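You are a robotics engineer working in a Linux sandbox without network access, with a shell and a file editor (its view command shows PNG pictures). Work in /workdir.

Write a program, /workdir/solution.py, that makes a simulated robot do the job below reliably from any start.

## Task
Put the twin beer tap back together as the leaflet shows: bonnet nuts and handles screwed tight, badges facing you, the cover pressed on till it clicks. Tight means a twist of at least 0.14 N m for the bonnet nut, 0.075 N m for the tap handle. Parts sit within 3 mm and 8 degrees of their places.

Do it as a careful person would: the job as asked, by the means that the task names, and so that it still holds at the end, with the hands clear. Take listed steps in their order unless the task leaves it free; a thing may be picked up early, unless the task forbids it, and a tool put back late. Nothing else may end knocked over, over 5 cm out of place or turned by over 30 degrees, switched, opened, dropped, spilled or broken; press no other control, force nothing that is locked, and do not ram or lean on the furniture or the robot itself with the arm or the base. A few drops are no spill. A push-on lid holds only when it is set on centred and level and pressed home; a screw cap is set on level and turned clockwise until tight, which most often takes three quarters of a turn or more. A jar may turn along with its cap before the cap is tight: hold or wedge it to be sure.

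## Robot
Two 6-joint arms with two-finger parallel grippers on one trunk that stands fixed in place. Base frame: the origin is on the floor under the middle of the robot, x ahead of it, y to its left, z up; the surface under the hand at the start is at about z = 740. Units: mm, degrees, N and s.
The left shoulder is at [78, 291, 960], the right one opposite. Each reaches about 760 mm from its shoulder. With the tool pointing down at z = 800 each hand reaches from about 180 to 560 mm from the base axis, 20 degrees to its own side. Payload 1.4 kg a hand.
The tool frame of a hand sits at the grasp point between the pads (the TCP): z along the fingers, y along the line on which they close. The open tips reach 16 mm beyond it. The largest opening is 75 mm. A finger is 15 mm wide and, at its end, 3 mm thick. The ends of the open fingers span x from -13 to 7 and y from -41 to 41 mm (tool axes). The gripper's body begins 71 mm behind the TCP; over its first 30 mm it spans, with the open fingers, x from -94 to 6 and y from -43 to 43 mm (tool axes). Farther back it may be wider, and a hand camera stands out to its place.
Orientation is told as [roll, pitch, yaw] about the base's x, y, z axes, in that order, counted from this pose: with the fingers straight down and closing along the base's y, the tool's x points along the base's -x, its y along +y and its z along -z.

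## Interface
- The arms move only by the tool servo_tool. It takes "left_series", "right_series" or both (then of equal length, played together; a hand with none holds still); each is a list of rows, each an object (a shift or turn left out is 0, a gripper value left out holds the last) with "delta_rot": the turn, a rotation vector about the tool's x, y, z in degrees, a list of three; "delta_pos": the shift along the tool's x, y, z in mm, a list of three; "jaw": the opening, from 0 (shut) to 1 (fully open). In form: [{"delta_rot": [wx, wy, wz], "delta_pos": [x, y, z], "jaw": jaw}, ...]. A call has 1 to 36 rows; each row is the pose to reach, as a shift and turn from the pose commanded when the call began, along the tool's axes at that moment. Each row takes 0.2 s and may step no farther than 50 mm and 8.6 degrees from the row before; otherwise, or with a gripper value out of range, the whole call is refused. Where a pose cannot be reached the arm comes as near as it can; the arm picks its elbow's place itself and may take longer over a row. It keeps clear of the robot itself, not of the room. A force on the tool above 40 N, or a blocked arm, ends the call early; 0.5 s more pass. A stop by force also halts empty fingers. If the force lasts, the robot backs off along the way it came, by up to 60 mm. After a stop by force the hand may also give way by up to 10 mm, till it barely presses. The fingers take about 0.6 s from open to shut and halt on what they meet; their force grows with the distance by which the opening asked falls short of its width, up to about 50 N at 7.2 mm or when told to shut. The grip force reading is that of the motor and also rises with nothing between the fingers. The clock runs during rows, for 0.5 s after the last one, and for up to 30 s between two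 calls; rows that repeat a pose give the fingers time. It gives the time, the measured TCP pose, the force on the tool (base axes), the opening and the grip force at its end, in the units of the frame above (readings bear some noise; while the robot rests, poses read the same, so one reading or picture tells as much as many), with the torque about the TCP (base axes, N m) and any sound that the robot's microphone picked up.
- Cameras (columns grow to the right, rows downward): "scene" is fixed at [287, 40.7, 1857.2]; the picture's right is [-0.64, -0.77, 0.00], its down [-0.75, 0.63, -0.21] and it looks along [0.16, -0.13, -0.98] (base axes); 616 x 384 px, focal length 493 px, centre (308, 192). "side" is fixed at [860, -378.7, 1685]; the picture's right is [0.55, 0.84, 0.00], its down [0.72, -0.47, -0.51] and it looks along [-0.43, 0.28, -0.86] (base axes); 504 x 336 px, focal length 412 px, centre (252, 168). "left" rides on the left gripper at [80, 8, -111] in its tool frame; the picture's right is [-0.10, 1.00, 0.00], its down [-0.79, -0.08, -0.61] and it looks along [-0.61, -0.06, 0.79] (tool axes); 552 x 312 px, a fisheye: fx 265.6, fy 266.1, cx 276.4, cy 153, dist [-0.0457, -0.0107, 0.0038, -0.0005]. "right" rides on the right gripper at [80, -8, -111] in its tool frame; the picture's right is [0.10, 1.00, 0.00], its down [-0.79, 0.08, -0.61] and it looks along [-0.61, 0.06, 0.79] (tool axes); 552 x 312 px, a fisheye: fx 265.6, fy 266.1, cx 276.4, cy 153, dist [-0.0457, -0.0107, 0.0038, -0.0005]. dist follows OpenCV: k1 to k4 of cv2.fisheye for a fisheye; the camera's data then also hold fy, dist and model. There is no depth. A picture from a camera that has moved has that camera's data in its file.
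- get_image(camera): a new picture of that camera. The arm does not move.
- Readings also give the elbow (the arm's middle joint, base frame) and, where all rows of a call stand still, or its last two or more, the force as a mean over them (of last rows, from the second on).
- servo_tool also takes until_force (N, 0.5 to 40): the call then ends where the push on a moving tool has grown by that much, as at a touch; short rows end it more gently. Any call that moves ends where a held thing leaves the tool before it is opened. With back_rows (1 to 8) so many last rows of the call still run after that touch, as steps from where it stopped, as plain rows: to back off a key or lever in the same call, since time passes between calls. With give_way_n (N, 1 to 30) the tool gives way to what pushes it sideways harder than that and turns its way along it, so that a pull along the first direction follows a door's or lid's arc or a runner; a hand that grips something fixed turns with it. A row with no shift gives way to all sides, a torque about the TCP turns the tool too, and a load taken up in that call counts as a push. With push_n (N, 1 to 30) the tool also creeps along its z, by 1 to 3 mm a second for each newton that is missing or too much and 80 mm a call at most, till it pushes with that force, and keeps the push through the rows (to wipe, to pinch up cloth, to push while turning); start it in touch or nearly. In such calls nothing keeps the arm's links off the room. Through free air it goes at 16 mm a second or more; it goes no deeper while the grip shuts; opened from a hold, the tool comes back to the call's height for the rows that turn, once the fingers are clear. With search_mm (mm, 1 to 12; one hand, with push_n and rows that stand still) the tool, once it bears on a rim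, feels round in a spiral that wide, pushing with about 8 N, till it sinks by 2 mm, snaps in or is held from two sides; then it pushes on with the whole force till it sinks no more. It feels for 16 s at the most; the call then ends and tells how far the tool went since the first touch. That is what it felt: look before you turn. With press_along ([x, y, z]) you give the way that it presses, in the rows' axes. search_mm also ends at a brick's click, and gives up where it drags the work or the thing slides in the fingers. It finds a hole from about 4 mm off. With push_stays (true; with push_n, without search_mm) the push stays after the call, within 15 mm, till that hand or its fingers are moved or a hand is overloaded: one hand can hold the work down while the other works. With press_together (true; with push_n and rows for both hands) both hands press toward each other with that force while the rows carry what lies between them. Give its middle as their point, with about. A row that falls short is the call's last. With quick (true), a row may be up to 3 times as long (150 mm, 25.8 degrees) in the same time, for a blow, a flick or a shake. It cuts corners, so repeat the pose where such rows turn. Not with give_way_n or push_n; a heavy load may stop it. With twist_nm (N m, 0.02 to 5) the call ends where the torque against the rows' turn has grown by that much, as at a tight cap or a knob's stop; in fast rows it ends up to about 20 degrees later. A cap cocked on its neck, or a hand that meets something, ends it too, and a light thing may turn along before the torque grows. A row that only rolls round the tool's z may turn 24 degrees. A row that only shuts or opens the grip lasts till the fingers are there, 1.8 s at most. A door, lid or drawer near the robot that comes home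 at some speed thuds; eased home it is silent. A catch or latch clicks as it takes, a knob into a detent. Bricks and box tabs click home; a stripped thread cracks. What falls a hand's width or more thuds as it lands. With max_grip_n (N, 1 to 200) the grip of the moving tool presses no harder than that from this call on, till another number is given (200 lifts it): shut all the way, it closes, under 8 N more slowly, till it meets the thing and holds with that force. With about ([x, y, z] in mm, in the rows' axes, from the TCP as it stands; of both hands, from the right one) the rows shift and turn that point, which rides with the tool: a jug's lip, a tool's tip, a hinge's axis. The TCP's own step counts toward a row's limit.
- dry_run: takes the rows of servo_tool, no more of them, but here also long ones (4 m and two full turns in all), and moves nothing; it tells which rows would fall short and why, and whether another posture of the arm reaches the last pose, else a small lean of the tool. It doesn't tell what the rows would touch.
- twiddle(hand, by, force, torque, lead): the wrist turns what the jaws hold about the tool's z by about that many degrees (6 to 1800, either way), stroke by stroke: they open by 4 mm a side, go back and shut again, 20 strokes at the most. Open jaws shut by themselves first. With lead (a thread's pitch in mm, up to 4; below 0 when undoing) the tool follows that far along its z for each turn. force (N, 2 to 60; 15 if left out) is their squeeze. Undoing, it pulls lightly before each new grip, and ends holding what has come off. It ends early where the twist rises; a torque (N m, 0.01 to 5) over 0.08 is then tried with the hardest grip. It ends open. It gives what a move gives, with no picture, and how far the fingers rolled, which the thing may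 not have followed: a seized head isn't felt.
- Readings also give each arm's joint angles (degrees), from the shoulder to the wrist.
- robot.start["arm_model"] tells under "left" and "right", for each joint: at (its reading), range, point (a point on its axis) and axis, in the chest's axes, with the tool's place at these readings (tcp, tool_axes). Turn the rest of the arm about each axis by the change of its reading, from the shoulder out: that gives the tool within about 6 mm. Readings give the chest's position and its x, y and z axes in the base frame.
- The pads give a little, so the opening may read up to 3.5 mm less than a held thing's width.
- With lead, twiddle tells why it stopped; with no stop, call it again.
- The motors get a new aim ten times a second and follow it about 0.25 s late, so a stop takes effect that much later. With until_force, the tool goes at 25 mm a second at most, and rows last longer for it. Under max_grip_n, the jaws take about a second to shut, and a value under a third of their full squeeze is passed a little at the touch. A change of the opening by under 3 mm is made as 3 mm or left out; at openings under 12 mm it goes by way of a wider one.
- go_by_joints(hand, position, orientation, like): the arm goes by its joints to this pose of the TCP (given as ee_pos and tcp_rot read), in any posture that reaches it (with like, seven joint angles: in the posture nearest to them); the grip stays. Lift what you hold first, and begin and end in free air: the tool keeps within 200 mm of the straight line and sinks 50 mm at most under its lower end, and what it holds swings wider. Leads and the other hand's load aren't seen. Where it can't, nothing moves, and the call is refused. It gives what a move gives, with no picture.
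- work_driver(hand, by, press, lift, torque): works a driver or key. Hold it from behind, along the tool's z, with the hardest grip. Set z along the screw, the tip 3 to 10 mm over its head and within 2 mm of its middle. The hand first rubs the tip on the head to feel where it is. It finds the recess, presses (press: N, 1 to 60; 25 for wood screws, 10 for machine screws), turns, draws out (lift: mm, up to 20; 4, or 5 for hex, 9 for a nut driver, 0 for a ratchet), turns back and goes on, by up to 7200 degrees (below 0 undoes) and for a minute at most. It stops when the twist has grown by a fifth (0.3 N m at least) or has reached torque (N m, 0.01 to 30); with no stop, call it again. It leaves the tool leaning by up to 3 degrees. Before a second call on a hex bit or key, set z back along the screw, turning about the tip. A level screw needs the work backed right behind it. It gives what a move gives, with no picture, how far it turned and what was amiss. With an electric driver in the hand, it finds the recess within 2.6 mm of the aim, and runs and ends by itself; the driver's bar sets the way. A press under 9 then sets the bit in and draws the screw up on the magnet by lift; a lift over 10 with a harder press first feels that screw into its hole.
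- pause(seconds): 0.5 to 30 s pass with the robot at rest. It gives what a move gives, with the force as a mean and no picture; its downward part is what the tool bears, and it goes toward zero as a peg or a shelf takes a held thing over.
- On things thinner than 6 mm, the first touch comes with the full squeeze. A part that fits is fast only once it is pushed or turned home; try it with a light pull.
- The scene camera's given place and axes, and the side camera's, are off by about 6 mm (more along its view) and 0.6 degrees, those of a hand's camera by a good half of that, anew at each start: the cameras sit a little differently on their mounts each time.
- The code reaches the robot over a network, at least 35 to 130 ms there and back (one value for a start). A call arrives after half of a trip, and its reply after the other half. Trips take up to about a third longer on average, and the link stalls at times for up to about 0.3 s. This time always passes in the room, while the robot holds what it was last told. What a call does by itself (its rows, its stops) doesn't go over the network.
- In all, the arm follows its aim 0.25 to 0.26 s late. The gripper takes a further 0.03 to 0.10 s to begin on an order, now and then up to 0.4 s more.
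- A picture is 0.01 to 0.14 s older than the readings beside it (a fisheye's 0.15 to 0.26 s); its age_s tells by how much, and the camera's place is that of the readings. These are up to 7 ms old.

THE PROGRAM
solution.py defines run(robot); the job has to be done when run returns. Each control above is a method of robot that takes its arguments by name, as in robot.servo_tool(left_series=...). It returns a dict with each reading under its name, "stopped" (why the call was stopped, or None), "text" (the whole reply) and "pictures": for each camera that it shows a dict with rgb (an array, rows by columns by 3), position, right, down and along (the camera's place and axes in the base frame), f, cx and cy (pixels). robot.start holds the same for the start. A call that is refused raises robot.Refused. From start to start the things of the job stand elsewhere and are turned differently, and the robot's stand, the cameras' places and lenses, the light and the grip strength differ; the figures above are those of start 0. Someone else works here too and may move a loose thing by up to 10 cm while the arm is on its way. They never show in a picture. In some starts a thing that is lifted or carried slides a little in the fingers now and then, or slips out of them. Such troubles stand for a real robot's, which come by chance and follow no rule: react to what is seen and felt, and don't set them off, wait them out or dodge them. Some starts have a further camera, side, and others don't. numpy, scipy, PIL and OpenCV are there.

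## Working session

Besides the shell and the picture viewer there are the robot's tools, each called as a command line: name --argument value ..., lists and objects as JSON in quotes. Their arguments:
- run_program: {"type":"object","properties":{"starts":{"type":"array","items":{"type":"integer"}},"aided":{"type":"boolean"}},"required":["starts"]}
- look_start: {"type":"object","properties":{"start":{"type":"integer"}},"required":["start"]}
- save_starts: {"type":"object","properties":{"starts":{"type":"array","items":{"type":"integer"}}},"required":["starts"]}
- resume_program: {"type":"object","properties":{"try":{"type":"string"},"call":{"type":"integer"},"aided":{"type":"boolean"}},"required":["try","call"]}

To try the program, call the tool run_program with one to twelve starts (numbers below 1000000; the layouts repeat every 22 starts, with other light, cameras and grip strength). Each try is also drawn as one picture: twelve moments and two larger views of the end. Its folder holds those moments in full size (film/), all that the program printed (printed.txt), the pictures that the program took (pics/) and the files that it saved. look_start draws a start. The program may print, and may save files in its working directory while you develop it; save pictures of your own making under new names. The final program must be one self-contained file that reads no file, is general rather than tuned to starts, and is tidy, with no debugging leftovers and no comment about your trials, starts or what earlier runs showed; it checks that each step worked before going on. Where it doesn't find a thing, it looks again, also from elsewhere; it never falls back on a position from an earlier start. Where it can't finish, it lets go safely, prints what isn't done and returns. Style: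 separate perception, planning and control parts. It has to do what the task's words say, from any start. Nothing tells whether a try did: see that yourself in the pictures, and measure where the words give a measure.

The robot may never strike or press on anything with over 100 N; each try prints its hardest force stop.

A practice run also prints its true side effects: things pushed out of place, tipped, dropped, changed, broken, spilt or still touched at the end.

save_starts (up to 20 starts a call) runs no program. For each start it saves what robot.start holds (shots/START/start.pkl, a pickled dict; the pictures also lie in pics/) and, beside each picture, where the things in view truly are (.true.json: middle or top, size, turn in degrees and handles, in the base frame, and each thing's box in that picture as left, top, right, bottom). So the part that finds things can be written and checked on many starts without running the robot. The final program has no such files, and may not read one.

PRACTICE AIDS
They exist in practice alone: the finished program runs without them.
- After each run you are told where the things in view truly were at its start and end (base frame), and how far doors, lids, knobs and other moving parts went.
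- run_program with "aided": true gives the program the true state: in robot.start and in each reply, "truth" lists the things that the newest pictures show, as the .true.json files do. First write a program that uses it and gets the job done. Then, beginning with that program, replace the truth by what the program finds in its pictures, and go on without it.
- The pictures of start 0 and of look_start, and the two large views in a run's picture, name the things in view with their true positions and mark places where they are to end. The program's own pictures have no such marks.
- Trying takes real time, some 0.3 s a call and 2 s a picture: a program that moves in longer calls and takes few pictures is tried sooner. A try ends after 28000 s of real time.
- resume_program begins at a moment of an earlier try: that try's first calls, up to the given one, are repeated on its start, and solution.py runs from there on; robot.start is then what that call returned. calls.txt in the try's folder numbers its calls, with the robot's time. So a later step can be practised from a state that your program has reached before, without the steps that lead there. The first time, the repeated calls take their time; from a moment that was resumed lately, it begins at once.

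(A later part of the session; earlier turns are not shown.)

```bash
cd /workdir && cat src/d_survey.py src/e_parts.py
```

```text
# ----------------------------------------------------------------------------
# Perception: the fixed things, and how far the arms' readings are off
# ----------------------------------------------------------------------------

def grid(xs, ys, z):
    return [(x, y, z) for x in xs for y in ys]


TAP_LOOK = [("brass", 1.0, grid((-8, 0, 8), (-8, 0, 8), BOSS_TOP)),
            ("grey", 1.0, grid((-12, 12), (-95, -70, -40, 40, 70, 95), 78) + grid((-45,), (-100, -35, 0, 35, 100), 6)),
            ("grey", 1.0, grid((-35, -55, -76, -95, -115), (-TAP_Y, TAP_Y), 72)),
            ("grey", -1.0, grid((-100, -130), (-120, -20, 20, 120), 30) + grid((-30, 30), (-140, 140), 30))]
BOARD_LOOK = [("wood", 2.0, grid((-65, -30, 10, 65), (-105, -50, 0, 50, 105), BOARD_TOP)),
              ("wood", -1.0, grid((-87, 87), (-100, -35, 35, 100), 5) + grid((-60, 0, 60), (-127, 127), 5)),
              ("mat", 1.0, grid((-87, 87), (-100, -35, 35, 100), 5) + grid((-60, 0, 60), (-127, 127), 5))]
LEAFLET_LOOK = [("paper", 2.0, [(x, y, 1.37 * x) for x in (8, 50, 110, 180) for y in (-198, -100, 0, 100, 198)]),
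                ("mat", 1.0, grid((-14,), (-190, -100, 0, 100, 190), 0)),
                ("paper", -1.0, [(x, y, 1.37 * x) for x in (10, 60, 120) for y in (-226, 226)])]


def place_on_table(pictures, look, yaws, allowed=lambda places: True):
    """The (x, y, yaw) at which a pattern of colours best matches the pictures, and the match from -1 to 1."""
    layers = [[(2 * cv2.GaussianBlur(picture.colour(colour), (0, 0), 1.0) - 1) * picture.free
               for colour, _, _ in look] for picture in pictures]

    def match(tries):
        c, s = np.cos(np.radians(tries[:, 2:])), np.sin(np.radians(tries[:, 2:]))
        total = 0.0
        for k, (_, weight, points) in enumerate(look):
            x, y, z = np.array(points, float).T
            world = np.stack([tries[:, :1] + c * x - s * y, tries[:, 1:2] + s * x + c * y, 0 * c + z + TABLE], -1)
            pixels = [picture.pixels(world) for picture in pictures]
            votes = sum(look_up(layer[k], uv) for layer, uv in zip(layers, pixels))
            seen = sum(look_up(picture.free, uv) for picture, uv in zip(pictures, pixels))
            total = total + weight * (votes / np.maximum(seen, 1)).mean(1)
        return np.where(allowed(tries * [1, 1, 0]), total / sum(abs(weight) for _, weight, _ in look), -1)

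    places = np.array(grid(np.arange(150.0, 950, 16), np.arange(-800.0, 800, 16), 0))
    places = places[allowed(places) & (places[:, 0] > 0)]
    tries = np.concatenate([places + [0, 0, yaw] for yaw in yaws])
    scores = np.concatenate([match(part) for part in np.array_split(tries, len(yaws))])
    random = np.random.default_rng(0)
    for spread in (8, 4, 2):
        best = tries[np.argsort(-scores)[:20]]
        tries = np.concatenate([best, best.repeat(40, 0) + random.normal(0, spread, (800, 3)) * [1, 1, 0.6]])
        scores = match(tries)
    return tries[np.argmax(scores)], float(scores.max())


def find_mount(shots, given):
    """The pose of a hand's camera in the frame of its fingers, from (picture, opening) pairs."""
    outlines = [finger_outline(width) for _, width in shots]
    shifts = np.array([(x, y, z) for x in np.arange(-10.0, 11) for y in np.arange(-8.0, 9) for z in np.arange(-12.0, 13, 2)])
    scores = 0
    for (picture, _), (points, tangents) in zip(shots, outlines):
        outline = Outline(picture, points, tangents, given.inv, masked=False)
        strength = cv2.GaussianBlur(np.minimum(outline.profiles(60, 1.0)[1], 0.06), (5, 1), 1.2)
        across = np.einsum("ni,nij->jn", outline.normals, outline.jacobian[..., :3])
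        index = np.clip(-shifts @ given.R @ across + 60.5, 0, 120).astype(int)
        scores = scores + strength[np.arange(len(strength)), index].sum(1)
    x, _, support = fit_edges(
        lambda x: [nudged_pose(given, x).inv] * len(shots),
        lambda x, poses: [Outline(shot[0], *edges, pose, masked=False)
                          for shot, edges, pose in zip(shots, outlines, poses)],
        np.zeros(6), information_of([3.5] * 3, [0.25] * 3), (2.5, 2, 1.5, 1, 0.8),
        start=np.r_[shifts[np.argmax(scores)], 0, 0, 0])
    return nudged_pose(given, x), share_of(support)


def share_of(support):
    return sum(found for found, _ in support) / (sum(whole for _, whole in support) + 1e-6)


def slots(sizes):
    ends = np.cumsum(list(sizes.values()))
    return {name: np.arange(end - size, end) for (name, size), end in zip(sizes.items(), ends)}


class Survey:
    """One estimate, improved by every picture, of where things are and how the arms' readings err.

    An arm's errors are six lasting joint offsets, six that fade as the joint moves, a shift of the fingers,
    a shift and tilt of its base, and the sag of its wrist. One part at a time is followed, lying or in a hand.
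    """

    ARM = [1.2, 1.2, 1.2, 1.8, 1.8, 2.5, 0.2, 0.15, 0.15, 0.25, 0.25, 0.25, 2, 1, 2, 8, 5, 3, 0.5, 0.8, 0.5]
    CAMERA, THING = [6, 6, 9, 0.6, 0.6, 0.6], [25, 25, 4]
    DEVIATIONS = {"left": ARM, "right": ARM, "scene": CAMERA, "side": CAMERA,
                  "tap": THING, "left board": THING, "right board": THING, "part": [5] * 6}
    SLOTS = slots({name: len(deviations) for name, deviations in DEVIATIONS.items()})
    FADING, SAG = 12.0, 0.7

    def __init__(self):
        self.covariance = np.diag(np.concatenate(list(self.DEVIATIONS.values())) ** 2)
        self.x = np.zeros(len(self.covariance))
        self.shapes = {"tap": TAP, "left board": BOARDS["left"], "right board": BOARDS["right"]}
        self.mounts, self.joints, self.known, self.furniture = {}, {}, [], {}
        self.leaflet, self.part_pose, self.holder = None, Pose(), None

    def state(self, name, x=None):
        return (self.x if x is None else x)[self.SLOTS[name]]

    def pose(self, name, x=None):
        if name != "part":
            return on_table(*self.state(name, x))
        return self.frame(self.holder, x) @ nudged_pose(self.part_pose, self.state(name, x))

    def frame(self, hand, x=None):
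        return self.tool(hand, self.joints[hand], x) if hand else Pose()

    @property
    def held(self):
        """The pose of the followed part in the tool that holds it."""
        return nudged_pose(self.part_pose, self.state("part"))

    def moved(self, side, joints):
        """Lets the passing part of the joint offsets fade with the way that each joint has gone."""
        kept, play = np.ones(len(self.x)), self.SLOTS[side][6:12]
        kept[play] = np.exp(-np.abs(joints - self.joints.get(side, joints)) / self.FADING)
        self.joints[side] = joints
        self.x *= kept
        self.covariance *= np.outer(kept, kept)
        self.covariance[play, play] += np.square(self.ARM[6:12]) * (1 - kept[play] ** 2)

    def _offsets(self, joints, error):
        offsets = error[:6] + error[6:12]
        offsets[3] += (self.SAG + error[20]) * math.sin(math.radians(joints[1:4].sum()))
        return offsets

    @staticmethod
    def _base(side, error):
        return Pose(error[15:18]).turned(rx(error[18]) @ ry(error[19]), shoulder(side))

    def tool(self, side, joints, x=None):
        """The true pose of a tool whose joints read like this."""
        error = self.state(side, x)
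        return self._base(side, error) @ forward(joints + self._offsets(joints, error), side) @ Pose(error[12:15])

    def joints_for(self, side, pose):
        """What the joints read when the tool truly has this pose; None if the arm is too short."""
        error = self.state(side)
        joints = inverse(self._base(side, error).inv @ pose @ Pose(-error[12:15]), side)
        return None if joints is None else joints - self._offsets(joints - self._offsets(joints, error), error)

    def camera(self, picture, x=None):
        if picture.name in SIDES:
            return self.tool(picture.name, picture.joints, x) @ self.mounts[picture.name]
        return nudged_pose(picture.given, self.state(picture.name, x))

    def place(self, picture):
        picture.camera = self.camera(picture)
        if picture.name in SIDES:
            picture.tool = picture.camera @ self.mounts[picture.name].inv

    def solids(self):
        found = [solid for name in self.known for solid in self.shapes[name].at(self.pose(name))]
        return found + [solid for solids in self.furniture.values() for solid in solids]

    def ground(self, points):
        """The height of the table, a board or the tap's plate under these points."""
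        heights = np.full(points.shape[:-1], TABLE)
        for name in self.known:
            corners, local = self.shapes[name].hulls[0], self.pose(name).inv(points)
            over = ((local > corners[0]) & (local < corners[-1]))[..., :2].all(-1)
            heights[over] = TABLE + corners[-1, 2]
        return heights

    def find_walls(self, pictures):
        """Takes whatever lies beyond the mat's left and right edges for walls."""
        tap, reaches = self.pose("tap"), np.arange(300.0, 1100, 10)
        for s in (1, -1):
            points = tap(np.array(grid(np.arange(-330.0, 200, 25), s * reaches, 0)).reshape(-1, len(reaches), 3))
            seen = green = 0
            for picture in pictures:
                uv = picture.pixels(points)
                seen = seen + look_up(picture.free, uv).sum(0)
                green = green + look_up(picture.free * picture.colour("mat"), uv).sum(0)
            bare = (seen > 4) & (green < 0.3 * seen)
            edges = reaches[:-3][bare[:-3] & bare[1:-2] & bare[3:]]
            dbg("wall", s, edges[:1])  # DBG
            if len(edges):
                wall = Box((-900, s * (edges[0] - 20), 0), (900, s * (edges[0] + 500), 2000), None)
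                self.furniture["wall %d" % s] = moved_solids(wall.solids, tap)

    def find_tap(self, pictures):
        """Looks for the tap and the leaflet by their colours; tells whether the tap was found."""
        tap, match = place_on_table(pictures, TAP_LOOK, np.arange(-90, 91, 10))
        dbg("tap", tap, match)  # DBG
        if match > 0.4:
            self.reset("tap", tap, [15, 15, 3])
        return match > 0.4

    def find_others(self, pictures):
        """Looks for the boards, the leaflet and the walls."""
        tap, yaw = self.pose("tap"), self.state("tap")[2]
        self.known = ["tap"]
        for side in SIDES:
            board, match = place_on_table(pictures, BOARD_LOOK, yaw + np.arange(-50, 51, 10),
                                          lambda places: tap.inv(places)[:, 1] * sign_of(side) > 100)
            dbg(side, "board", board, match)  # DBG
            if match > 0.4:
                self.reset(side + " board", board, [6, 6, 2.5])
        leaflet, match = place_on_table(pictures, LEAFLET_LOOK, yaw + np.arange(-30, 31, 10),
                                        lambda places: np.abs(tap.inv(places)[:, :2] - [280, 0]).max(1) < 220)
        dbg("leaflet", leaflet, match)  # DBG
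        if match > 0.3:
            self.leaflet = on_table(*leaflet)(LEAFLET)
            self.furniture["leaflet"] = [hull_planes(self.leaflet)]
        self.find_walls(pictures)

    def reset(self, name, state, deviations):
        slot = self.SLOTS[name]
        self.x[slot], self.covariance[slot], self.covariance[:, slot] = state, 0, 0
        self.loosen(name, deviations)
        if name not in self.known + ["part"]:
            self.known.append(name)

    def loosen(self, name, deviations):
        """Allows for a thing having moved by about this much."""
        self.covariance[self.SLOTS[name], self.SLOTS[name]] += np.square(deviations)

    def follow(self, shape, pose, deviations):
        """Begins to follow a part that lies at about this pose."""
        self.shapes["part"], self.part_pose, self.holder = shape, pose, None
        self.reset("part", 0, deviations)

    def _slopes(self, measure):
        base = measure(self.x)
        return base, np.array([measure(self.x + 1e-3 * axis) - base for axis in np.eye(len(self.x))]).T * 1e3

    def hand_over(self, hand):
        """From now on the followed part rides with this hand, or stays where it is if that is None."""
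        def relative(x):
            return self.frame(hand, x).inv @ self.pose("part", x)

        pose, change = relative(self.x), np.eye(len(self.x))
        change[self.SLOTS["part"]] = self._slopes(lambda x: twist_between(pose, relative(x)))[1]
        self.covariance = change @ self.covariance @ change.T
        self.part_pose, self.holder, self.x[self.SLOTS["part"]] = pose, hand, 0

    def observe(self, measure, deviations):
        """Takes in that measure(state) is zero, within these deviations."""
        miss, slopes = self._slopes(lambda x: np.atleast_1d(measure(x)))
        spread = slopes @ self.covariance @ slopes.T + np.diag(np.atleast_1d(deviations) ** 2.0)
        gain = np.linalg.solve(spread, slopes @ self.covariance).T
        self.x, self.covariance = self.x - gain @ miss, self.covariance - gain @ spread @ gain.T

    def _problem(self, pictures, names, others=()):
        """The states that bear on these things in these pictures, and the functions that fit_edges needs."""
        owners = {picture.name for picture in pictures} | set(names) | ({self.holder} if "part" in names else set())
        active = np.concatenate([slot for name, slot in self.SLOTS.items() if name in owners])
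        fixed = self.solids() + list(others)
        part = self.shapes["part"].at(self.pose("part")) if "part" in names or self.holder else []
        hand = moved_solids(hand_solids(pictures[0].width), self.frame(self.holder)) if self.holder else []
        blockers = {name: Solids(fixed + (hand if name == "part" else part)) for name in names}

        def poses_of(values):
            x = self.x.copy()
            x[active] = values
            things = [self.pose(name, x) for name in names]
            return [self.camera(picture, x).inv @ thing for picture in pictures for thing in things]

        def outlines_of(_, poses):
            found = []
            for (picture, name), seen in zip(itertools.product(pictures, names), poses):
                points, tangents = self.shapes[name].edges(seen, np.zeros(3))
                keep = ~blockers[name].hide(self.pose(name)(points), self.pose(name)(seen.inv.p), 1.0)
                found.append(Outline(picture, points[keep], tangents[keep], seen, masked=not (name == "part" and hand)))
            return found

        return active, (poses_of, outlines_of, self.x[active]), self.covariance[np.ix_(active, active)]

    def _update(self, active, values, information):
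        before = self.covariance[np.ix_(active, active)]
        gain = np.linalg.solve(before, self.covariance[active]).T
        self.x = self.x + gain @ (values - self.x[active])
        self.covariance = self.covariance - gain @ (before - np.linalg.inv(information)) @ gain.T
        self.covariance = (self.covariance + self.covariance.T) / 2

    def align(self, pictures):
        """Brings the estimate near the truth by matching the tap in several pictures at once; gives the fit."""
        active, problem, covariance = self._problem(pictures, ["tap"])
        prior = np.linalg.inv(covariance)
        values, information, support = fit_edges(*problem, prior, (3.0, 2.0, 1.5, 1.2), search_edges(*problem, covariance))
        dbg("align", [p.name for p in pictures], np.round(support).tolist(), share_of(support))  # DBG
        if share_of(support) > 0.5:
            self._update(active, values, 0.98 * prior + 0.02 * information)
        return share_of(support)

    def improve(self, picture, names=("tap",), others=()):
        """Fits these things to a picture, in which the solids `others` may hide them; gives each one's fit."""
        if picture.name in SIDES:
            self.moved(picture.name, picture.joints)
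        active, problem, covariance = self._problem([picture], names, others)
        doubt = edge_doubt(*problem, covariance)
        if doubt is None:
            return {}
        start = search_edges(*problem, covariance) if doubt > 3 else None
        values, information, support = fit_edges(*problem, np.linalg.inv(covariance), (3, 2, 1.4, 1, 0.8), start)
        dbg("improve", picture.name, "doubt %.1f" % doubt, list(names), np.round(support).tolist())  # DBG
        fits = {name: found / whole for name, (found, whole) in zip(names, support) if whole > 0}
        good = [name for name in names if fits.get(name, 1) >= 0.4]
        if len(good) < len(names):
            return {**fits, **(self.improve(picture, good, others) if good else {})}
        self._update(active, values, information)
        self.place(picture)
        return fits


# ----------------------------------------------------------------------------
# Perception: the loose parts
# ----------------------------------------------------------------------------

class Part:
    """A part, where it is, and how well it matched the pictures there."""

    def __init__(self, kind, pose, match=1.0):
        self.kind, self.pose, self.match = kind, pose, match

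    @property
    def middle(self):
        return self.pose((0, 0, self.kind.height / 2))

    @property
    def tilt(self):
        return angle(self.pose.axis, UP)

    def solids(self):
        return self.kind.shape.at(self.pose)

    def hulls(self):
        return [self.pose(hull) for hull in self.kind.shape.hulls]


class Sight:
    """A picture as evidence for parts: +1 where it has their colour, -1 where not, 0 where it cannot tell."""

    def __init__(self, picture, survey, hulls):
        self.picture, self.maps = picture, {}
        self.plain, self.off_plate = picture.free.copy(), np.ones_like(picture.free)
        plate, *tap = (survey.pose("tap")(hull) for hull in TAP.hulls)
        for hull in tap + list(hulls) + [survey.leaflet] * (survey.leaflet is not None):
            picture.cover(hull, 1, self.plain)
        picture.cover(plate, 1, self.off_plate)

    def evidence(self, colour):
        """The evidence, and beside it its weight."""
        if colour not in self.maps:
            likeness = self.picture.colour(colour)
            weight = self.plain * self.off_plate if colour == "grey" else self.plain
            if colour == "red":
                weight = np.maximum(weight, (likeness > 0.5) * self.picture.free)
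            self.maps[colour] = np.dstack([(2 * likeness - 1) * weight, weight]).astype(np.float32)
        return self.maps[colour]

    def worth(self, point, colour):
        """How much the picture can tell of a part at this point."""
        weight = look_up(self.evidence(colour), self.picture.pixels(point + 12 * circle(8)))[:, 1].mean()
        return weight * min(self.picture.scale_at(point), 1.5)


def frames_along(axes):
    across = unit(np.cross(np.where(np.abs(axes[:, 2:]) < 0.99, UP, EY), axes))
    return np.stack([across, np.cross(axes, across), axes], -1)


def match_poses(kind, sights, middles, axes):
    """How much more, from -1 to 1, the pictures show a part's colour within each pose's outline than round it."""
    frames = frames_along(axes).transpose(0, 2, 1).astype(np.float32)
    points, normals = middles[:, None].astype(np.float32) + kind.points @ frames, kind.normals @ frames
    sums = np.zeros((2, len(middles), 2))
    for sight in sights:
        picture, evidence = sight.picture, sight.evidence(kind.colour)
        view = unit(picture.camera.p - middles)
        facing = np.einsum("nmi,ni->nm", normals, view.astype(np.float32))
        skyward = 2 * facing * normals[..., 2] > view[:, 2:] + 0.1
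        shares = np.maximum(facing, 0) * kind.areas * np.where(kind.looks == MIRROR, np.where(skyward, 1, -0.5), kind.looks)
        shares /= np.maximum(shares, 0).sum(1, keepdims=True) + 1e-6
        seen = look_up(evidence, picture.pixels(points))
        sideways = unit(np.cross(axes, view) + 1e-6)
        ways = circle(12)[:, :2] @ np.stack([sideways, np.cross(view, sideways)], 1)
        along = np.einsum("nki,ni->nk", ways, axes)[..., None]
        ends = np.where(np.abs(along) < 1e-3, 0, np.sign(along)) * axes[:, None] * kind.height / 2
        rim = unit(ways - along * axes[:, None]) * kind.radius + ways * (2 + 1.5 / picture.scale_at(middles[0]))
        halo = look_up(evidence, picture.pixels(middles[:, None] + ends + rim))
        worth = min(picture.scale_at(middles[0]), 1.5)
        sums[0] += worth * np.einsum("nm,nmi->ni", np.maximum(shares, 0), seen)
        sums[1] += worth * (np.einsum("nm,nmi->ni", np.maximum(-shares, 0), seen) + halo.mean(1))
    inside, outside = sums[..., 0] / (sums[..., 1] + 0.1)
    return (inside - outside) / 2


def rest_poses(kind, survey, tries):
    """The middles and axes of a part set down as in each (x, y, tilt, bearing)."""
    tilt, bearing = np.radians(tries[:, 2:4]).T
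    axes = np.stack([np.sin(tilt) * np.cos(bearing), np.sin(tilt) * np.sin(bearing), np.cos(tilt)], 1)
    outline = np.concatenate([circle(8) * kind.radius_at(z) + UP * (z - kind.height / 2)
                              for z in np.linspace(0, kind.height, 2 + int(kind.height // 25))])
    points = tries[:, None, :3] * [1, 1, 0] + outline @ frames_along(axes).transpose(0, 2, 1)
    return np.column_stack([tries[:, :2], (survey.ground(points) - points[..., 2]).max(1)]), axes


def resting_tilts(kind):
    """The tilts at which a part lies still by itself, and the range in which it may lean on something."""
    if kind is HANDLE:
        return [87.0], (70, 104)
    if kind is COVER:
        return [0.0], (8, 35)
    return [0.0, 90.0], (10, 75 if kind.either_way else 110)


def guess_poses(kind, sights, survey, near, spread, count=500):
    """For each way of resting, the part near a point that best matches the pictures; the best one first."""
    sights = sorted(sights, key=lambda sight: -sight.worth(near, kind.colour))[:4]
    random, found = np.random.default_rng(0), []
    still, leaning_range = resting_tilts(kind)
    for low, high in [(tilt, tilt) for tilt in still] + [leaning_range]:
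        size = count if high else count // 3
        tries = np.column_stack([near[:2] + random.normal(0, spread, (size, 2)), random.uniform(low, high, size),
                                 random.uniform(0, 360, size)])
        for scale in (1.0, 0.5, 0.25, None):
            middles, axes = rest_poses(kind, survey, tries)
            scores = match_poses(kind, sights, middles, axes)
            order = np.argsort(-scores)
            if scale is None or scores[order[0]] < 0.2:
                break
            best = tries[order[:10]]
            turned = best + [0, 0, 0, 180]
            steps = random.normal(0, scale, (size // 30 * 10, 4)) * [0.4 * spread, 0.4 * spread, 10, 15]
            tries = np.concatenate([best, turned, best.repeat(size // 30, 0) + steps])
            tries[:, 2] = np.clip(tries[:, 2], low, high)
        frame = frames_along(axes[order[:1]])[0]
        pose = Pose(middles[order[0]] - frame[:, 2] * kind.height / 2, frame)
        found.append(Part(kind, pose, scores[order[0]] - (0.05 if low < high else 0.0)))
    return sorted(found, key=lambda part: -part.match)


def colour_spots(sights, survey, colour, height, limit):
    """Points at this height over the ground where the pictures agree on a colour, with mat or wood round them."""
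    xs, ys = np.arange(110.0, 900, 4), np.arange(-780.0, 780, 4)
    points = np.array(grid(xs, ys, 0)).reshape(len(xs), len(ys), 3)
    points[..., 2] = survey.ground(points) + height
    total = backing = weights = 0
    for sight in sights:
        picture = sight.picture
        uv = picture.pixels(points)
        worth = np.minimum(picture.focal[0] / np.linalg.norm(points - picture.camera.p, axis=2), 1.0)
        seen = look_up(sight.evidence(colour), uv)
        total, weights = total + worth * seen[..., 0], weights + worth * seen[..., 1]
        backing = backing + worth * seen[..., 1] * look_up(picture.colour("mat") + picture.colour("wood"), uv)
    agreed = cv2.GaussianBlur(total / (weights + 0.2), (0, 0), 1.0)
    on_table_top = cv2.blur(backing, (21, 21)) > 0.3 * cv2.blur(weights, (21, 21))
    scores = np.where(on_table_top & (agreed > 0), agreed - 0.5 * cv2.blur(agreed, (15, 15)), 0)
    spots = []
    while len(spots) < limit and scores.max() > 0.1:
        i, j = np.unravel_index(np.argmax(scores), scores.shape)
        spots.append(points[i, j])
        scores[max(i - 5, 0):i + 6, max(j - 5, 0):j + 6] = 0
    return spots


def overlap(a, b):
    """Whether two guesses claim the same place."""
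    return min(Solids(a.solids()).distance([b.middle])[0], Solids(b.solids()).distance([a.middle])[0]) < 4


def find_parts(sights, survey, kinds):
    """All likely places of parts of these kinds, the best match first."""
    guesses = []
    for kind in kinds:
        for spot in colour_spots(sights, survey, kind.colour, 28 if kind is NUT else 8, 10):
            guesses.append(guess_poses(kind, sights, survey, spot, 18 if kind is HANDLE else 7, 300)[0])
    parts = []
    for guess in sorted(guesses, key=lambda part: -part.match - 0.001 * (part.kind.height + part.kind.radius)):
        if guess.match > 0.3 and not any(overlap(guess, part) for part in parts):
            parts.append(guess)
    return parts
```

```bash
cd /workdir && cat src/m_paths.py src/p_arm.py src/q_cell.py
```

```text
# ----------------------------------------------------------------------------
# Planning: clearance and paths
# ----------------------------------------------------------------------------

def finger_balls(width):
    """Balls (x, y, z, radius) in the tool frame that stand for the two fingers."""
    balls = []
    for z in (15.3, 11, 6, 0, -7, -15, -25, -36, -48, -60):
        slope, back, thick = (np.interp(-z, -FINGER_LEVELS[:, 0], FINGER_LEVELS[:, k]) for k in (1, 2, 3))
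        radius = min(thick / 2, 17.0 - z)
        for x in np.linspace(slope + radius, back - radius, 3 if z > 5 else 4):
            balls += [(x, s * (width / 2 + thick / 2), z, radius) for s in (1, -1)]
    return np.array(balls)


def palm_balls(side):
    palm = [(x, y, -86, 16) for x in (-80, -56, -32, -8) for y in (-31, 0, 31)]
    back = [(x, y, -120, 24) for x in (-75, -44, -13) for y in (-36, 0, 36)]
    camera = [(x, 8 * sign_of(side), z, r) for x, z, r in ((25, -122, 12), (45, -122, 12), (65, -122, 14), (86, -119, 22))]
    return np.array(palm + back + camera, float)


def link_balls(joints, side):
    """The tool's pose, and balls in the base frame that stand for the forearm and the wrist."""
    tool, (_, elbow, pitch, yaw) = arm_chain(joints, side)
    balls = [np.r_[elbow + share * (pitch - elbow), 42] for share in (0, 0.25, 0.5, 0.75, 1)]
    return tool, np.array(balls + [np.r_[yaw, 45], np.r_[yaw + 0.5 * (yaw - pitch), 42], np.r_[yaw + 35 * tool.axis, 42]])


def upper_arm_balls(joints, side):
    root, elbow = arm_chain(joints, side)[1][:2]
    return np.array([np.r_[root + share * (elbow - root), 40] for share in (0.3, 0.55, 0.8)])


def placed(balls, pose):
    return np.column_stack([pose(balls[:, :3]), balls[:, 3]])


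STAND = Box((-400, -440, 0), (160, 440, 865), None).solids + [
    solid for side in SIDES for solid in rod(72, -100, 55, Pose(shoulder(side)), step=None).solids]


class Room:
    """Everything that one hand has to keep clear of."""

    def __init__(self, solids, balls=np.zeros((0, 4))):
        self.solids, self.balls = Solids(list(solids) + STAND), balls

    def gap(self, balls, table=True):
        """The least distance between these balls and anything in the room."""
        gaps = self.solids.distance(balls[:, :3])
        if table:
            gaps = np.minimum(gaps, balls[:, 2] - TABLE)
        if len(self.balls):
            between = np.linalg.norm(balls[:, None, :3] - self.balls[:, :3], axis=2) - self.balls[:, 3]
            gaps = np.minimum(gaps, between.min(1))
        return float((gaps - balls[:, 3]).min())


JOINT_LEVERS = np.array([8.0, 8.0, 6.0, 5.0, 4.0, 2.5])


def joint_way(a, b):
    return norm((a - b) * JOINT_LEVERS)


def between(a, b, step):
    count = max(1, math.ceil(joint_way(a, b) / step))
    return [a + (b - a) * (k + 1) / count for k in range(count)]


def find_path(start, goal, gap_at, side, margin=22.0):
    """Joint-space corners from start to goal along which gap_at stays roomy; None if there is no such path."""
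    ends = [(joints, gap_at(joints)) for joints in (start, goal)]

    def clear(joints):
        need = min([margin] + [gap - 2 + 0.15 * joint_way(joints, end) for end, gap in ends])
        return gap_at(joints) >= need

    nodes, random = [start, goal], np.random.default_rng(0)
    for end in (start, goal):
        pose = forward(end, side)
        inward = unit((shoulder(side) - pose.p) * [1, 1, 0])
        nodes += [inverse(pose.shifted(UP * up + inward * back), side)
                  for up, back in ((40, 0), (90, 0), (150, 0), (60, 60), (120, 100), (200, 100), (0, 100))]
    nodes += [start + random.uniform() * (goal - start) + random.normal(0, 1, 6) * [12, 20, 15, 20, 10, 10]
              - [0, 15, 0, 0, 0, 0] for _ in range(40)]
    nodes = nodes[:2] + [joints for joints in nodes[2:] if joint_room(joints) > 3 and clear(joints)]
    cost = np.array([[joint_way(a, b) + 30 for b in nodes] for a in nodes])
    checked = set()
    for _ in range(150):
        route, before = [1], dijkstra(cost, indices=0, return_predecessors=True)[1]
        while route[0] > 0:
            route.insert(0, before[route[0]])
        if route[0] < 0:
            return None
        for a, b in zip(route, route[1:]):
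            if (a, b) not in checked and not all(map(clear, between(nodes[a], nodes[b], 20))):
                cost[a, b] = cost[b, a] = np.inf
                break
            checked.add((a, b))
        else:
            return [nodes[k] for k in route]
    return None


def view_pose(mount, target, yaw, lean, distance, upward=14.0):
    """The tool pose from which the hand's camera sees a target beyond the fingertips."""
    sight = mount.R @ [0, -math.sin(math.radians(upward)), math.cos(math.radians(upward))]
    R = leaning(yaw, lean)
    return Pose(target - R @ (mount.p + distance * sight), R)


# ----------------------------------------------------------------------------
# Control: one arm
# ----------------------------------------------------------------------------

class Trouble(Exception):
    """A step did not work out."""


class NoWay(Trouble):
    """No free path leads there; nothing has moved."""


class Arm:
    """Moves one arm to true poses, by way of the survey's estimate of its errors."""

    def __init__(self, robot, side, survey):
        self.robot, self.side, self.survey = robot, side, survey
        self.read(robot.start)
        self.aim = self.reading
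        self.load, self.lag = np.zeros((0, 4)), np.zeros(6)

    def read(self, reply):
        roll, pitch, yaw = reply[self.side + "_tcp_rot"]
        self.reply = reply
        self.reading = Pose(reply[self.side + "_ee_pos"], rz(yaw) @ ry(pitch) @ rx(roll) @ TOOL_DOWN)
        self.joints = inverse(self.reading, self.side)
        self.width = float(reply[self.side + "_grip_width"])
        self.force = np.array(reply[self.side + "_ft_force"], float)
        self.torque = np.array(reply[self.side + "_ft_torque"], float)
        self.survey.moved(self.side, self.joints)

    @property
    def pose(self):
        return self.survey.tool(self.side, self.joints)

    def balls(self, joints=None, width=None):
        """Balls round the arm, the hand and its load when the joints read like this."""
        joints = self.joints if joints is None else joints
        hand = np.concatenate([finger_balls(self.width if width is None else width), palm_balls(self.side), self.load])
        return np.concatenate([placed(hand, self.survey.tool(self.side, joints)), link_balls(joints, self.side)[1]])

    def body(self):
        return np.concatenate([self.balls(), upper_arm_balls(self.joints, self.side)])

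    def send(self, aims, opening=None, **options):
        """Runs through poses as the arm reads them; tells why it stopped early, if it did."""
        count = math.ceil(max(norm(aims[0].p - self.aim.p) / 45, norm(turn_of(aims[0].R @ self.aim.R.T)) / 8))
        aims = [self.aim.toward(aims[0], k / count) for k in range(1, count)] + list(aims)
        rows = [{"delta_pos": self.aim.inv(aim.p).tolist(), "delta_rot": turn_of(self.aim.R.T @ aim.R).tolist()}
                for aim in aims]
        if opening is not None:
            rows[0]["jaw"] = min(1.0, opening / 75.0)
        self.read(self.robot.servo_tool(**{self.side + "_series": rows}, **options))
        stopped = self.reply["stopped"] or ("out of reach" if "out of reach" in self.reply["text"] else None)
        self.aim = self.reading if stopped else aims[-1]
        trace(self, aims, opening, options)  # DBG
        return stopped

    def travel(self, goal, room, opening=None):
        """Goes through free air to the pose where the joints read `goal`."""
        hand = np.concatenate([finger_balls(max(self.width, opening or 0)), palm_balls(self.side), self.load])

        def gap_at(joints):
            links = link_balls(joints, self.side)[1]
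            return room.gap(np.concatenate([placed(hand, self.survey.tool(self.side, joints)), links]))

        corners = find_path(self.joints, goal, gap_at, self.side)
        if corners is None:
            raise NoWay("there is no free way for the %s hand" % self.side)
        aims, last = [], self.aim
        for a, b in zip(corners, corners[1:]):
            steps = [forward(joints, self.side) for joints in between(a, b, 5)]
            for pose, following in zip(steps, steps[1:] + [None]):
                if following is None or norm(following.p - last.p) > 40 or norm(turn_of(following.R @ last.R.T)) > 7.5:
                    aims.append(last := pose)
        aims.append(last)
        for first in range(0, len(aims), 36):
            if self.send(aims[first:first + 36], opening):
                raise Trouble("the %s hand was stopped on its way" % self.side)

    def aim_for(self, pose):
        joints = self.survey.joints_for(self.side, pose)
        if joint_room(joints) < -1:
            raise Trouble("the %s hand cannot reach that far" % self.side)
        return forward(joints - self.lag, self.side)

    def glide(self, pose, step=12.0, opening=None, **options):
        """Goes to a pose in a straight line, by `step` millimetres a row."""
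        goal = self.aim_for(pose)
        count = max(norm(goal.p - self.aim.p) / step, norm(turn_of(goal.R @ self.aim.R.T)) / 6, 1)
        count = min(math.ceil(count), 35)
        aims = [self.aim.toward(goal, (k + 1) / count) for k in range(count)]
        return self.send(aims + [goal], opening, **options)

    def settle(self, pose, onward=-UP, within=0.5):
        """Comes to rest at a pose, each joint arriving from the side that it will go on from."""
        goal = self.survey.joints_for(self.side, pose)
        before = self.survey.joints_for(self.side, pose.shifted(-5 * onward))
        if goal is None or before is None:
            raise Trouble("the %s hand cannot reach that far" % self.side)
        run_up = before - goal + np.array([0.7, 0, 0, 0, 1.0, 1.0])
        for _ in range(4):
            aim = goal - self.lag
            if self.send([forward(aim + share * run_up, self.side) for share in (1, 1, 0.6, 0.3, 0.1, 0, 0)]):
                raise Trouble("the %s hand met something" % self.side)
            self.lag = self.joints - aim
            if norm(self.pose.p - pose.p) < within:
                break

    def grip(self, opening, force=200):
        self.send([self.aim] * 2, opening, max_grip_n=force)

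    def picture(self):
        picture = Picture(self.side, self.robot.get_image(camera=self.side)["pictures"][self.side])
        picture.joints, picture.width = self.joints, self.width
        self.survey.mounts.setdefault(self.side, self.reading.inv @ picture.given)
        self.survey.place(picture)
        for s in (1, -1):
            corners = [corner for level in FINGER_LEVELS for corner in finger_corners(level, self.width, s)]
            picture.cover(picture.tool(corners), 3)
        picture.cover(picture.tool(grid(np.linspace(-94, 8, 5), np.linspace(-60, 60, 9), -62)), 3)
        return picture


# ----------------------------------------------------------------------------
# Control: both arms in their surroundings, and looking round
# ----------------------------------------------------------------------------

class Cell:
    """The two arms and what is known of the things round them."""

    def __init__(self, robot):
        self.robot, self.survey = robot, Survey()
        self.arms = {side: Arm(robot, side, self.survey) for side in SIDES}
        self.fixed_cameras = [name for name in robot.start.get("pictures", ["scene"]) if name not in SIDES]
        self.usable, self.pictures = [], []

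    def clutter(self):
        """The solids of things that the survey does not hold."""
        rack = Box((25, -110, 0), (55, 110, 86), None).solids
        return [solid for name in self.survey.known[1:] for solid in moved_solids(rack, self.survey.pose(name))]

    def other(self, arm):
        return self.arms["left" if arm.side == "right" else "right"]

    def room(self, arm):
        return Room(self.survey.solids() + self.clutter(), self.other(arm).body())

    def park(self, arm):
        goal = inverse(Pose((240, 290 * sign_of(arm.side), 1010), TOOL_DOWN), arm.side)
        if joint_way(arm.joints, goal) > 40:
            arm.travel(goal, self.room(arm))

    def picture(self, camera):
        """A new picture in which the robot's own parts are marked as hiding what lies behind them."""
        if camera in SIDES:
            picture = self.arms[camera].picture()
        else:
            picture = Picture(camera, self.robot.get_image(camera=camera)["pictures"][camera])
            self.survey.place(picture)
        for side in SIDES:
            if side != camera:
                picture.cover_balls(self.arms[side].body())
        return picture

    def view(self, arm, target, turn, lean, distance, upward=14.0):
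        """Brings a hand's camera to bear on a point and takes a picture; None if the hand cannot go there."""
        yaw = heading(target - shoulder(arm.side)) + turn
        joints = self.survey.joints_for(arm.side, view_pose(self.survey.mounts[arm.side], target, yaw, lean, distance, upward))
        room = self.room(arm)
        if joint_room(joints) < 3 or room.gap(arm.balls(joints)) < 20:
            return None
        try:
            arm.travel(joints, room)
        except NoWay:
            return None
        return self.picture(arm.side)

    def find_tap(self):
        survey = self.survey
        for arm in self.arms.values():
            self.park(arm)
        self.pictures = [self.picture(camera) for camera in self.fixed_cameras + list(SIDES)]
        fixed = self.pictures[:-2]
        if not (survey.find_tap(fixed[:1]) or survey.find_tap(self.pictures)):
            raise Trouble("the tap is not in sight")
        for picture in fixed:
            survey.align([picture])
            survey.improve(picture)
        survey.find_others(self.pictures)

    def calibrate(self, arm):
        """Learns how this arm's readings err, by looking at its fingers and at the tap from several places."""
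        survey, tap = self.survey, self.survey.pose("tap")
        shots = []
        for opening in (24, 75):
            arm.grip(opening)
            shots.append((arm.picture(), arm.width))
        survey.mounts[arm.side], fit = find_mount(shots, survey.mounts[arm.side])
        dbg("mount", arm.side, survey.mounts[arm.side].p, fit)  # DBG
        body, board = tap((-40, 0, 60)), tap((-90, 270 * sign_of(arm.side), 0))
        pictures = []
        for target, turn, lean, distance in ((board, 0, 10, 330), (body, 0, 20, 330), (body, 30, 30, 300), (body, -30, 35, 280),
                                             (body, 0, 45, 260), (body, 0, 10, 260), (board, 0, 35, 250)):
            views = (self.view(arm, target, turn, lean, distance + extra) for extra in (0, 60, 120, 180))
            pictures += itertools.islice(filter(None, views), 1)
        if len(pictures) >= 3 and survey.align(pictures[:4]) > 0.5:
            self.usable.append(arm)
            for picture in pictures:
                survey.improve(picture)
            self.pictures += pictures
        self.park(arm)

    def look_round(self):
        """Finds the tap, calibrates the arms that can reach it, and then finds the boards exactly."""
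        survey = self.survey
        self.find_tap()
        for arm in self.arms.values():
            if norm((survey.pose("tap")((NECK_X, 0, 0)) - shoulder(arm.side))[:2]) < 740:
                self.calibrate(arm)
        if not self.usable:
            raise Trouble("neither hand's camera could be matched with the tap")
        blind = [side for side in SIDES if self.arms[side] not in self.usable]
        self.pictures = [picture for picture in self.pictures if picture.name not in blind]
        for picture in self.pictures:
            survey.place(picture)
        survey.find_others(self.pictures[::2])
        for picture in self.pictures:
            survey.improve(picture, survey.known)
        for picture in self.pictures:
            survey.place(picture)
```

```bash
cd /workdir && cat dev/lib.py dev/dbg.py dev/build.sh dev/go.sh dev/x1.py dev/x2.py dev/t11.py dev/show.py; ls runs | tail -30; ls start0 start0/pics
```

```text
import os
os.environ['OMP_NUM_THREADS']='1';os.environ['OPENBLAS_NUM_THREADS']='1'
import json,glob,pickle,time,sys
from PIL import Image
VERB=[1]
def dbg(*a):
    if VERB[0]:print(*a)
for _f in sorted(glob.glob('/workdir/src/[a-y]_*.py')): exec(compile(open(_f).read(),_f,'exec'))
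np.set_printoptions(suppress=True,linewidth=200,precision=2)
_u=open('/workdir/dev/util.py').read();exec(_u[_u.index('def load'):_u.index('def tri')])
def zoom(pic,uv=None,box=None,k=3,col=(255,0,255),gamma=1):
    im=pic.rgb if gamma==1 else (255*(pic.rgb/255)**gamma).astype(np.uint8)
    x0,y0,x1,y1=[int(v) for v in box] if box is not None else (0,0,im.shape[1],im.shape[0])
    M=np.array([[k,0,-x0*k+(k-1)/2],[0,k,-y0*k+(k-1)/2]],float)
    im=cv2.warpAffine(im,M,(int((x1-x0)*k),int((y1-y0)*k)),flags=cv2.INTER_CUBIC)
    if uv is not None:
        for U,c in (uv if isinstance(uv,list) else [(uv,col)]):
            for a in U@M[:,:2].T+M[:,2]:
                if abs(a).max()<1e4: cv2.circle(im,tuple(np.round(a).astype(int)),1 if k>=3 else 0,c,-1)
    return im
def label(im,t): cv2.putText(im,str(t),(3,13),0,.45,(255,255,0),1,cv2.LINE_AA);return im

def reading(o,s):
    r=o[s+'_tcp_rot'];return Pose(o[s+'_ee_pos'],rz(r[2])@ry(r[1])@rx(r[0])@TOOL_DOWN)
def runpics(folder,s):
    d=start(s);gm={k:reading(d,k).inv@Picture(k,d['pictures'][k]).given for k in SIDES};out=[]
    for f in sorted(glob.glob(folder+'/pics/*.png')):
        n=f[:-4].split('_')[-1];p=Picture(n,load(f));p.no=int(os.path.basename(f).split('_')[0])
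        if n in SIDES: p.joints=inverse(p.given@gm[n].inv,n)
        out.append(p)
    return out,gm
def blank(p,w=75):
    for s in (1,-1): p.cover(p.tool([c for l in FINGER_LEVELS for c in finger_corners(l,w,s)]),3)
    p.cover(p.tool(grid(np.linspace(-94, 8, 5), np.linspace(-60, 60, 9), -62)), 3)
exec(open('/workdir/dev/dbg.py').read().replace('def dbg(','def dbg_('))
def data(pat): return pickle.load(open(sorted(glob.glob('/workdir/runs/%s/d.pkl'%pat))[-1],'rb'))
SETS={13:'020',14:'020',15:'021',0:'021',1:'021',6:'021',18:'021',4:'021'}
def dataset(s):
    D=data('%s_start%d'%(SETS[s],s));S=unpack_survey(D['survey'])
    B=[t for t in D['truth'] if t['name']=='parts board'];a=[];b=[]
    for t in B:
        n=min(('left board','right board'),key=lambda n:norm(S.pose(n).p[:2]-t['centre'][:2]));a.append(S.pose(n).p);b.append(np.r_[t['centre'][:2],TABLE])
    a,b=np.array(a),np.array(b);dy=heading(a[1]-a[0])-heading(b[1]-b[0]) if len(a)>1 else 0
    G=Pose(a.mean(0),rz(dy))@Pose(-b.mean(0))
    for t in D['truth']+[t for t,_,_ in D['parts']]:t['c']=G(t['centre'])
    return D,S
NAMES={'manifold cover':COVER,'seat ring':SEAT_RING,'friction ring':FRICTION_RING,'bonnet nut':NUT,'tap handle':HANDLE}
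def racks(S):return [h for s in SIDES for k in(LEVER,BADGE) for h in Part(k,S.pose(s+' board')@racked(k,s)).hulls()]
def leaf(S,s):
    import ast
    l=[l for l in open(glob.glob('/workdir/runs/%s_start%d/log.txt'%(SETS[s],s))[0]) if l.startswith('leaflet')][-1]
    S.leaflet=on_table(*ast.literal_eval(l[8:l.index(']')+1]))(LEAFLET)


# ---- development only ----
import pickle, time, os
_LOG = []
def dbg(*a):
    if not _LOG: _LOG.append(open('log.txt', 'a'))
    print(*[np.round(v, 2).tolist() if isinstance(v, np.ndarray) else round(v, 2) if isinstance(v, float) else v for v in a], file=_LOG[0], flush=True)
TRACE = []
def words(reply):
    return ' / '.join(l for l in reply['text'].split('\n') if l.strip() and not l.startswith(('left_', 'right_', 'time', 'chest', 'left joints allow', 'right joints allow')))
def trace(arm, aims, opening, options):
    TRACE.append((arm.side, aims[-1].p, aims[-1].R, arm.joints, arm.reply[arm.side + '_joint angles'], arm.force, arm.torque, len(aims)))
    dbg('  send', arm.side[0], len(aims), 'to', arm.pose.p.round(1), 'err', (arm.reading.p - aims[-1].p).round(1), turn_of(arm.reading.R @ aims[-1].R.T).round(1), 'F', arm.force, 'T', arm.torque, 'w', arm.width, arm.reply[arm.side + '_finger_force'], options or '', words(arm.reply))
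def pack(p):
    return dict(name=p.name, png=cv2.imencode('.png', p.rgb)[1], data=p.data, camera=(p.camera.p, p.camera.R), joints=p.joints, free=np.packbits(p.free > .5), tool=p.tool and (p.tool.p, p.tool.R), width=getattr(p, 'width', None))
def unpack(d):
    p = Picture(d['name'], dict(d['data'], rgb=cv2.imdecode(d['png'], 1))); p.camera = Pose(*d['camera']); p.joints = d['joints']
    p.free = np.unpackbits(d['free'])[:p.free.size].reshape(p.free.shape).astype(np.float32); p.tool = d['tool'] and Pose(*d['tool']); p.width = d['width']; return p
def pack_survey(S):
    return dict(x=S.x.copy(), covariance=S.covariance.copy(), mounts={s: (m.p, m.R) for s, m in S.mounts.items()}, known=list(S.known), furniture=S.furniture, leaflet=S.leaflet, joints=dict(S.joints))
def unpack_survey(d, S=None):
    S = S or Survey(); S.x = d['x'].copy(); S.covariance = d['covariance'].copy(); S.mounts = {s: Pose(*m) for s, m in d['mounts'].items()}
    S.known, S.furniture = list(d['known']), d['furniture']; S.joints.update(d['joints']); S.leaflet = d.get('leaflet'); return S
#!/bin/bash
# usage: build.sh experiment.py  -> solution.py
cd /workdir; cat src/[a-y]_*.py dev/dbg.py ${1:-src/z_run.py} > solution.py; python -m py_compile solution.py && wc -l solution.py
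#!/bin/bash
cd /workdir/dev; cat x0.py ${1:-x1.py} > x.py; cd ..; dev/build.sh dev/x.py
K=np.array([400,400,400,25,25,25.])
def bend(a,q,pt,F):
    J=jacobian(q,a.side,pt)[:3]*1e-3*180/np.pi
    return np.degrees(J.T@F/K)
def run(robot):
    L=Lab(robot);S=L.S;a=L.A['right'];D=[];pt=np.array([6,0,16.3])
    for p,yaw,lean in(((560,-200,741),10,30),((560,-230,741),40,25)):
        R=leaning(yaw,lean);g=Pose(np.array(p)-R@pt,R)
        L.go(a,g.shifted(UP*80),0);a.glide(g.shifted(UP*12));a.glide(g.shifted(-UP),3)
        q=a.joints.copy()
        for F in ((0,0,8),(0,0,16),(0,0,24),(0,0,16),(6,0,16),(0,0,16),(-6,0,16),(0,0,16),(0,6,16),(0,0,16),(0,-6,16),(0,0,16),(0,0,8),(0,0,0)):
            F=np.array(F,float);c=q-bend(a,q,pt,F)
            a.send([forward(c,a.side)]*4);D.append((c,a.joints,a.force,a.torque,F))
            dbg('P',F,a.pose(pt),a.force,a.torque,a.joints-c)
        a.glide(g.shifted(UP*80))
    pickle.dump(D,open('d.pkl','wb'))
def run(robot):
    t0=time.time();C=Cell(robot);S=C.survey;T=robot.start['truth']
    C.look_round();dbg('time',time.time()-t0,time.process_time(),[a.side for a in C.usable],S.x[54:63])
    D=dict(survey=pack_survey(S),over=[pack(p) for p in C.pictures],parts=[])
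    T=robot.get_image(camera='scene')['truth']+T;seen=[]
    T=[t for t in T if not any(u['name']==t['name'] and norm(np.array(u['centre'])-t['centre'])<8 for u in seen) and not seen.append(t)]
    D['truth']=T
    try:
      for a in C.usable:
        mine=[t for t in T if t['name'] not in('parts board','leaflet','beer badge','water badge') and min(C.usable,key=lambda b:norm(shoulder(b.side)-t['centre'])) is a]
        for t in sorted(mine,key=lambda t:heading(np.array(t['centre'])-shoulder(a.side))):
            c=np.array(t['centre']);pics=[];s0=pack_survey(S)
            for opts in ([(d,l,230) for l in(15,25,35,45,55) for d in(-20,-40,0,-60)],[(d,l,220) for l in(35,25,45,15,5,55) for d in(25,45,5,65)],[(d,l,190) for l in(25,15,35,45) for d in(0,20,-20)] if 'ring' in t['name'] else []):
                for d,l,dist in opts:
                    v=view_pose(S.mounts[a.side],c,heading(c-shoulder(a.side))+d,l,dist)
                    if Solids(S.solids()).hide([c+UP*4],(v@S.mounts[a.side]).p)[0]:continue
                    try:p=C.view(a,c,d,l,dist)
                    except Trouble as e:dbg(e);continue
                    if p:
                        S.improve(p,S.known);pics.append(pack(p));break
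            D['parts'].append((t,s0,pics))
        C.park(a)
    finally:
        pickle.dump(D,open('d.pkl','wb'));dbg('time',time.time()-t0,time.process_time())
from lib import *
for s in map(int,sys.argv[1:]):
    D,S=dataset(s);leaf(S,s);t0=time.time()
    sights=[Sight(unpack(p),S,racks(S)) for p in D['over']]
    parts=find_parts(sights,S,LOOSE_KINDS);print('start',s,'%.1f s'%(time.time()-t0));used=set()
    for k in LOOSE_KINDS:
        o=[]
        for t in D['truth']:
            if NAMES.get(t['name']) is k:
                c=[p for p in parts if p.kind is k and norm(p.middle-t['c'])<25]
                if c:used.add(c[0]);o.append('%.2f d%.0f t%d/%d'%(c[0].match,norm(c[0].middle-t['c']),c[0].tilt,t['tilt']))
                else:o.append('MISS %s %s'%(t['centre'],[(p.kind.name,round(p.match,2)) for p in parts if norm(p.middle-t['c'])<25]))
        print('  ',k.name[:6],o,'FALSE',[(round(float(p.match),2),*p.middle.astype(int).tolist()[:2]) for p in parts if p.kind is k and p not in used][:3])
from lib import *
f=sorted(glob.glob('/workdir/runs/*'))[-1] if len(sys.argv)<2 or sys.argv[1]=='-' else glob.glob('/workdir/runs/'+sys.argv[1]+'*')[0]
pat=sys.argv[2] if len(sys.argv)>2 else ''
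class P:pass
ims=[]
for n in sorted(glob.glob(f+'/s_*%s*.png'%pat))[-18:]:
    p=P();p.rgb=np.array(Image.open(n));ims.append(label(zoom(p,None,(196,30,356,190),2,gamma=.75),os.path.basename(n)))
sheet(ims,min(6,len(ims)),'/workdir/v/a.png')
006_start0
007_start0
008_start0
008_start13
008_start3
009_start3
010_start3
011_start3
012_start3
013_start3
014_start3
015_start3
016_start3
017_start3
018_start13
018_start15
019_start0
019_start1
019_start13
019_start14
019_start15
019_start2
020_start13
020_start14
021_start0
021_start1
021_start15
021_start18
021_start4
021_start6
start0:
pics

start0/pics:
000_left.json
000_left.png
000_right.json
000_right.png
000_scene.json
000_scene.png
000_side.json
000_side.png
```

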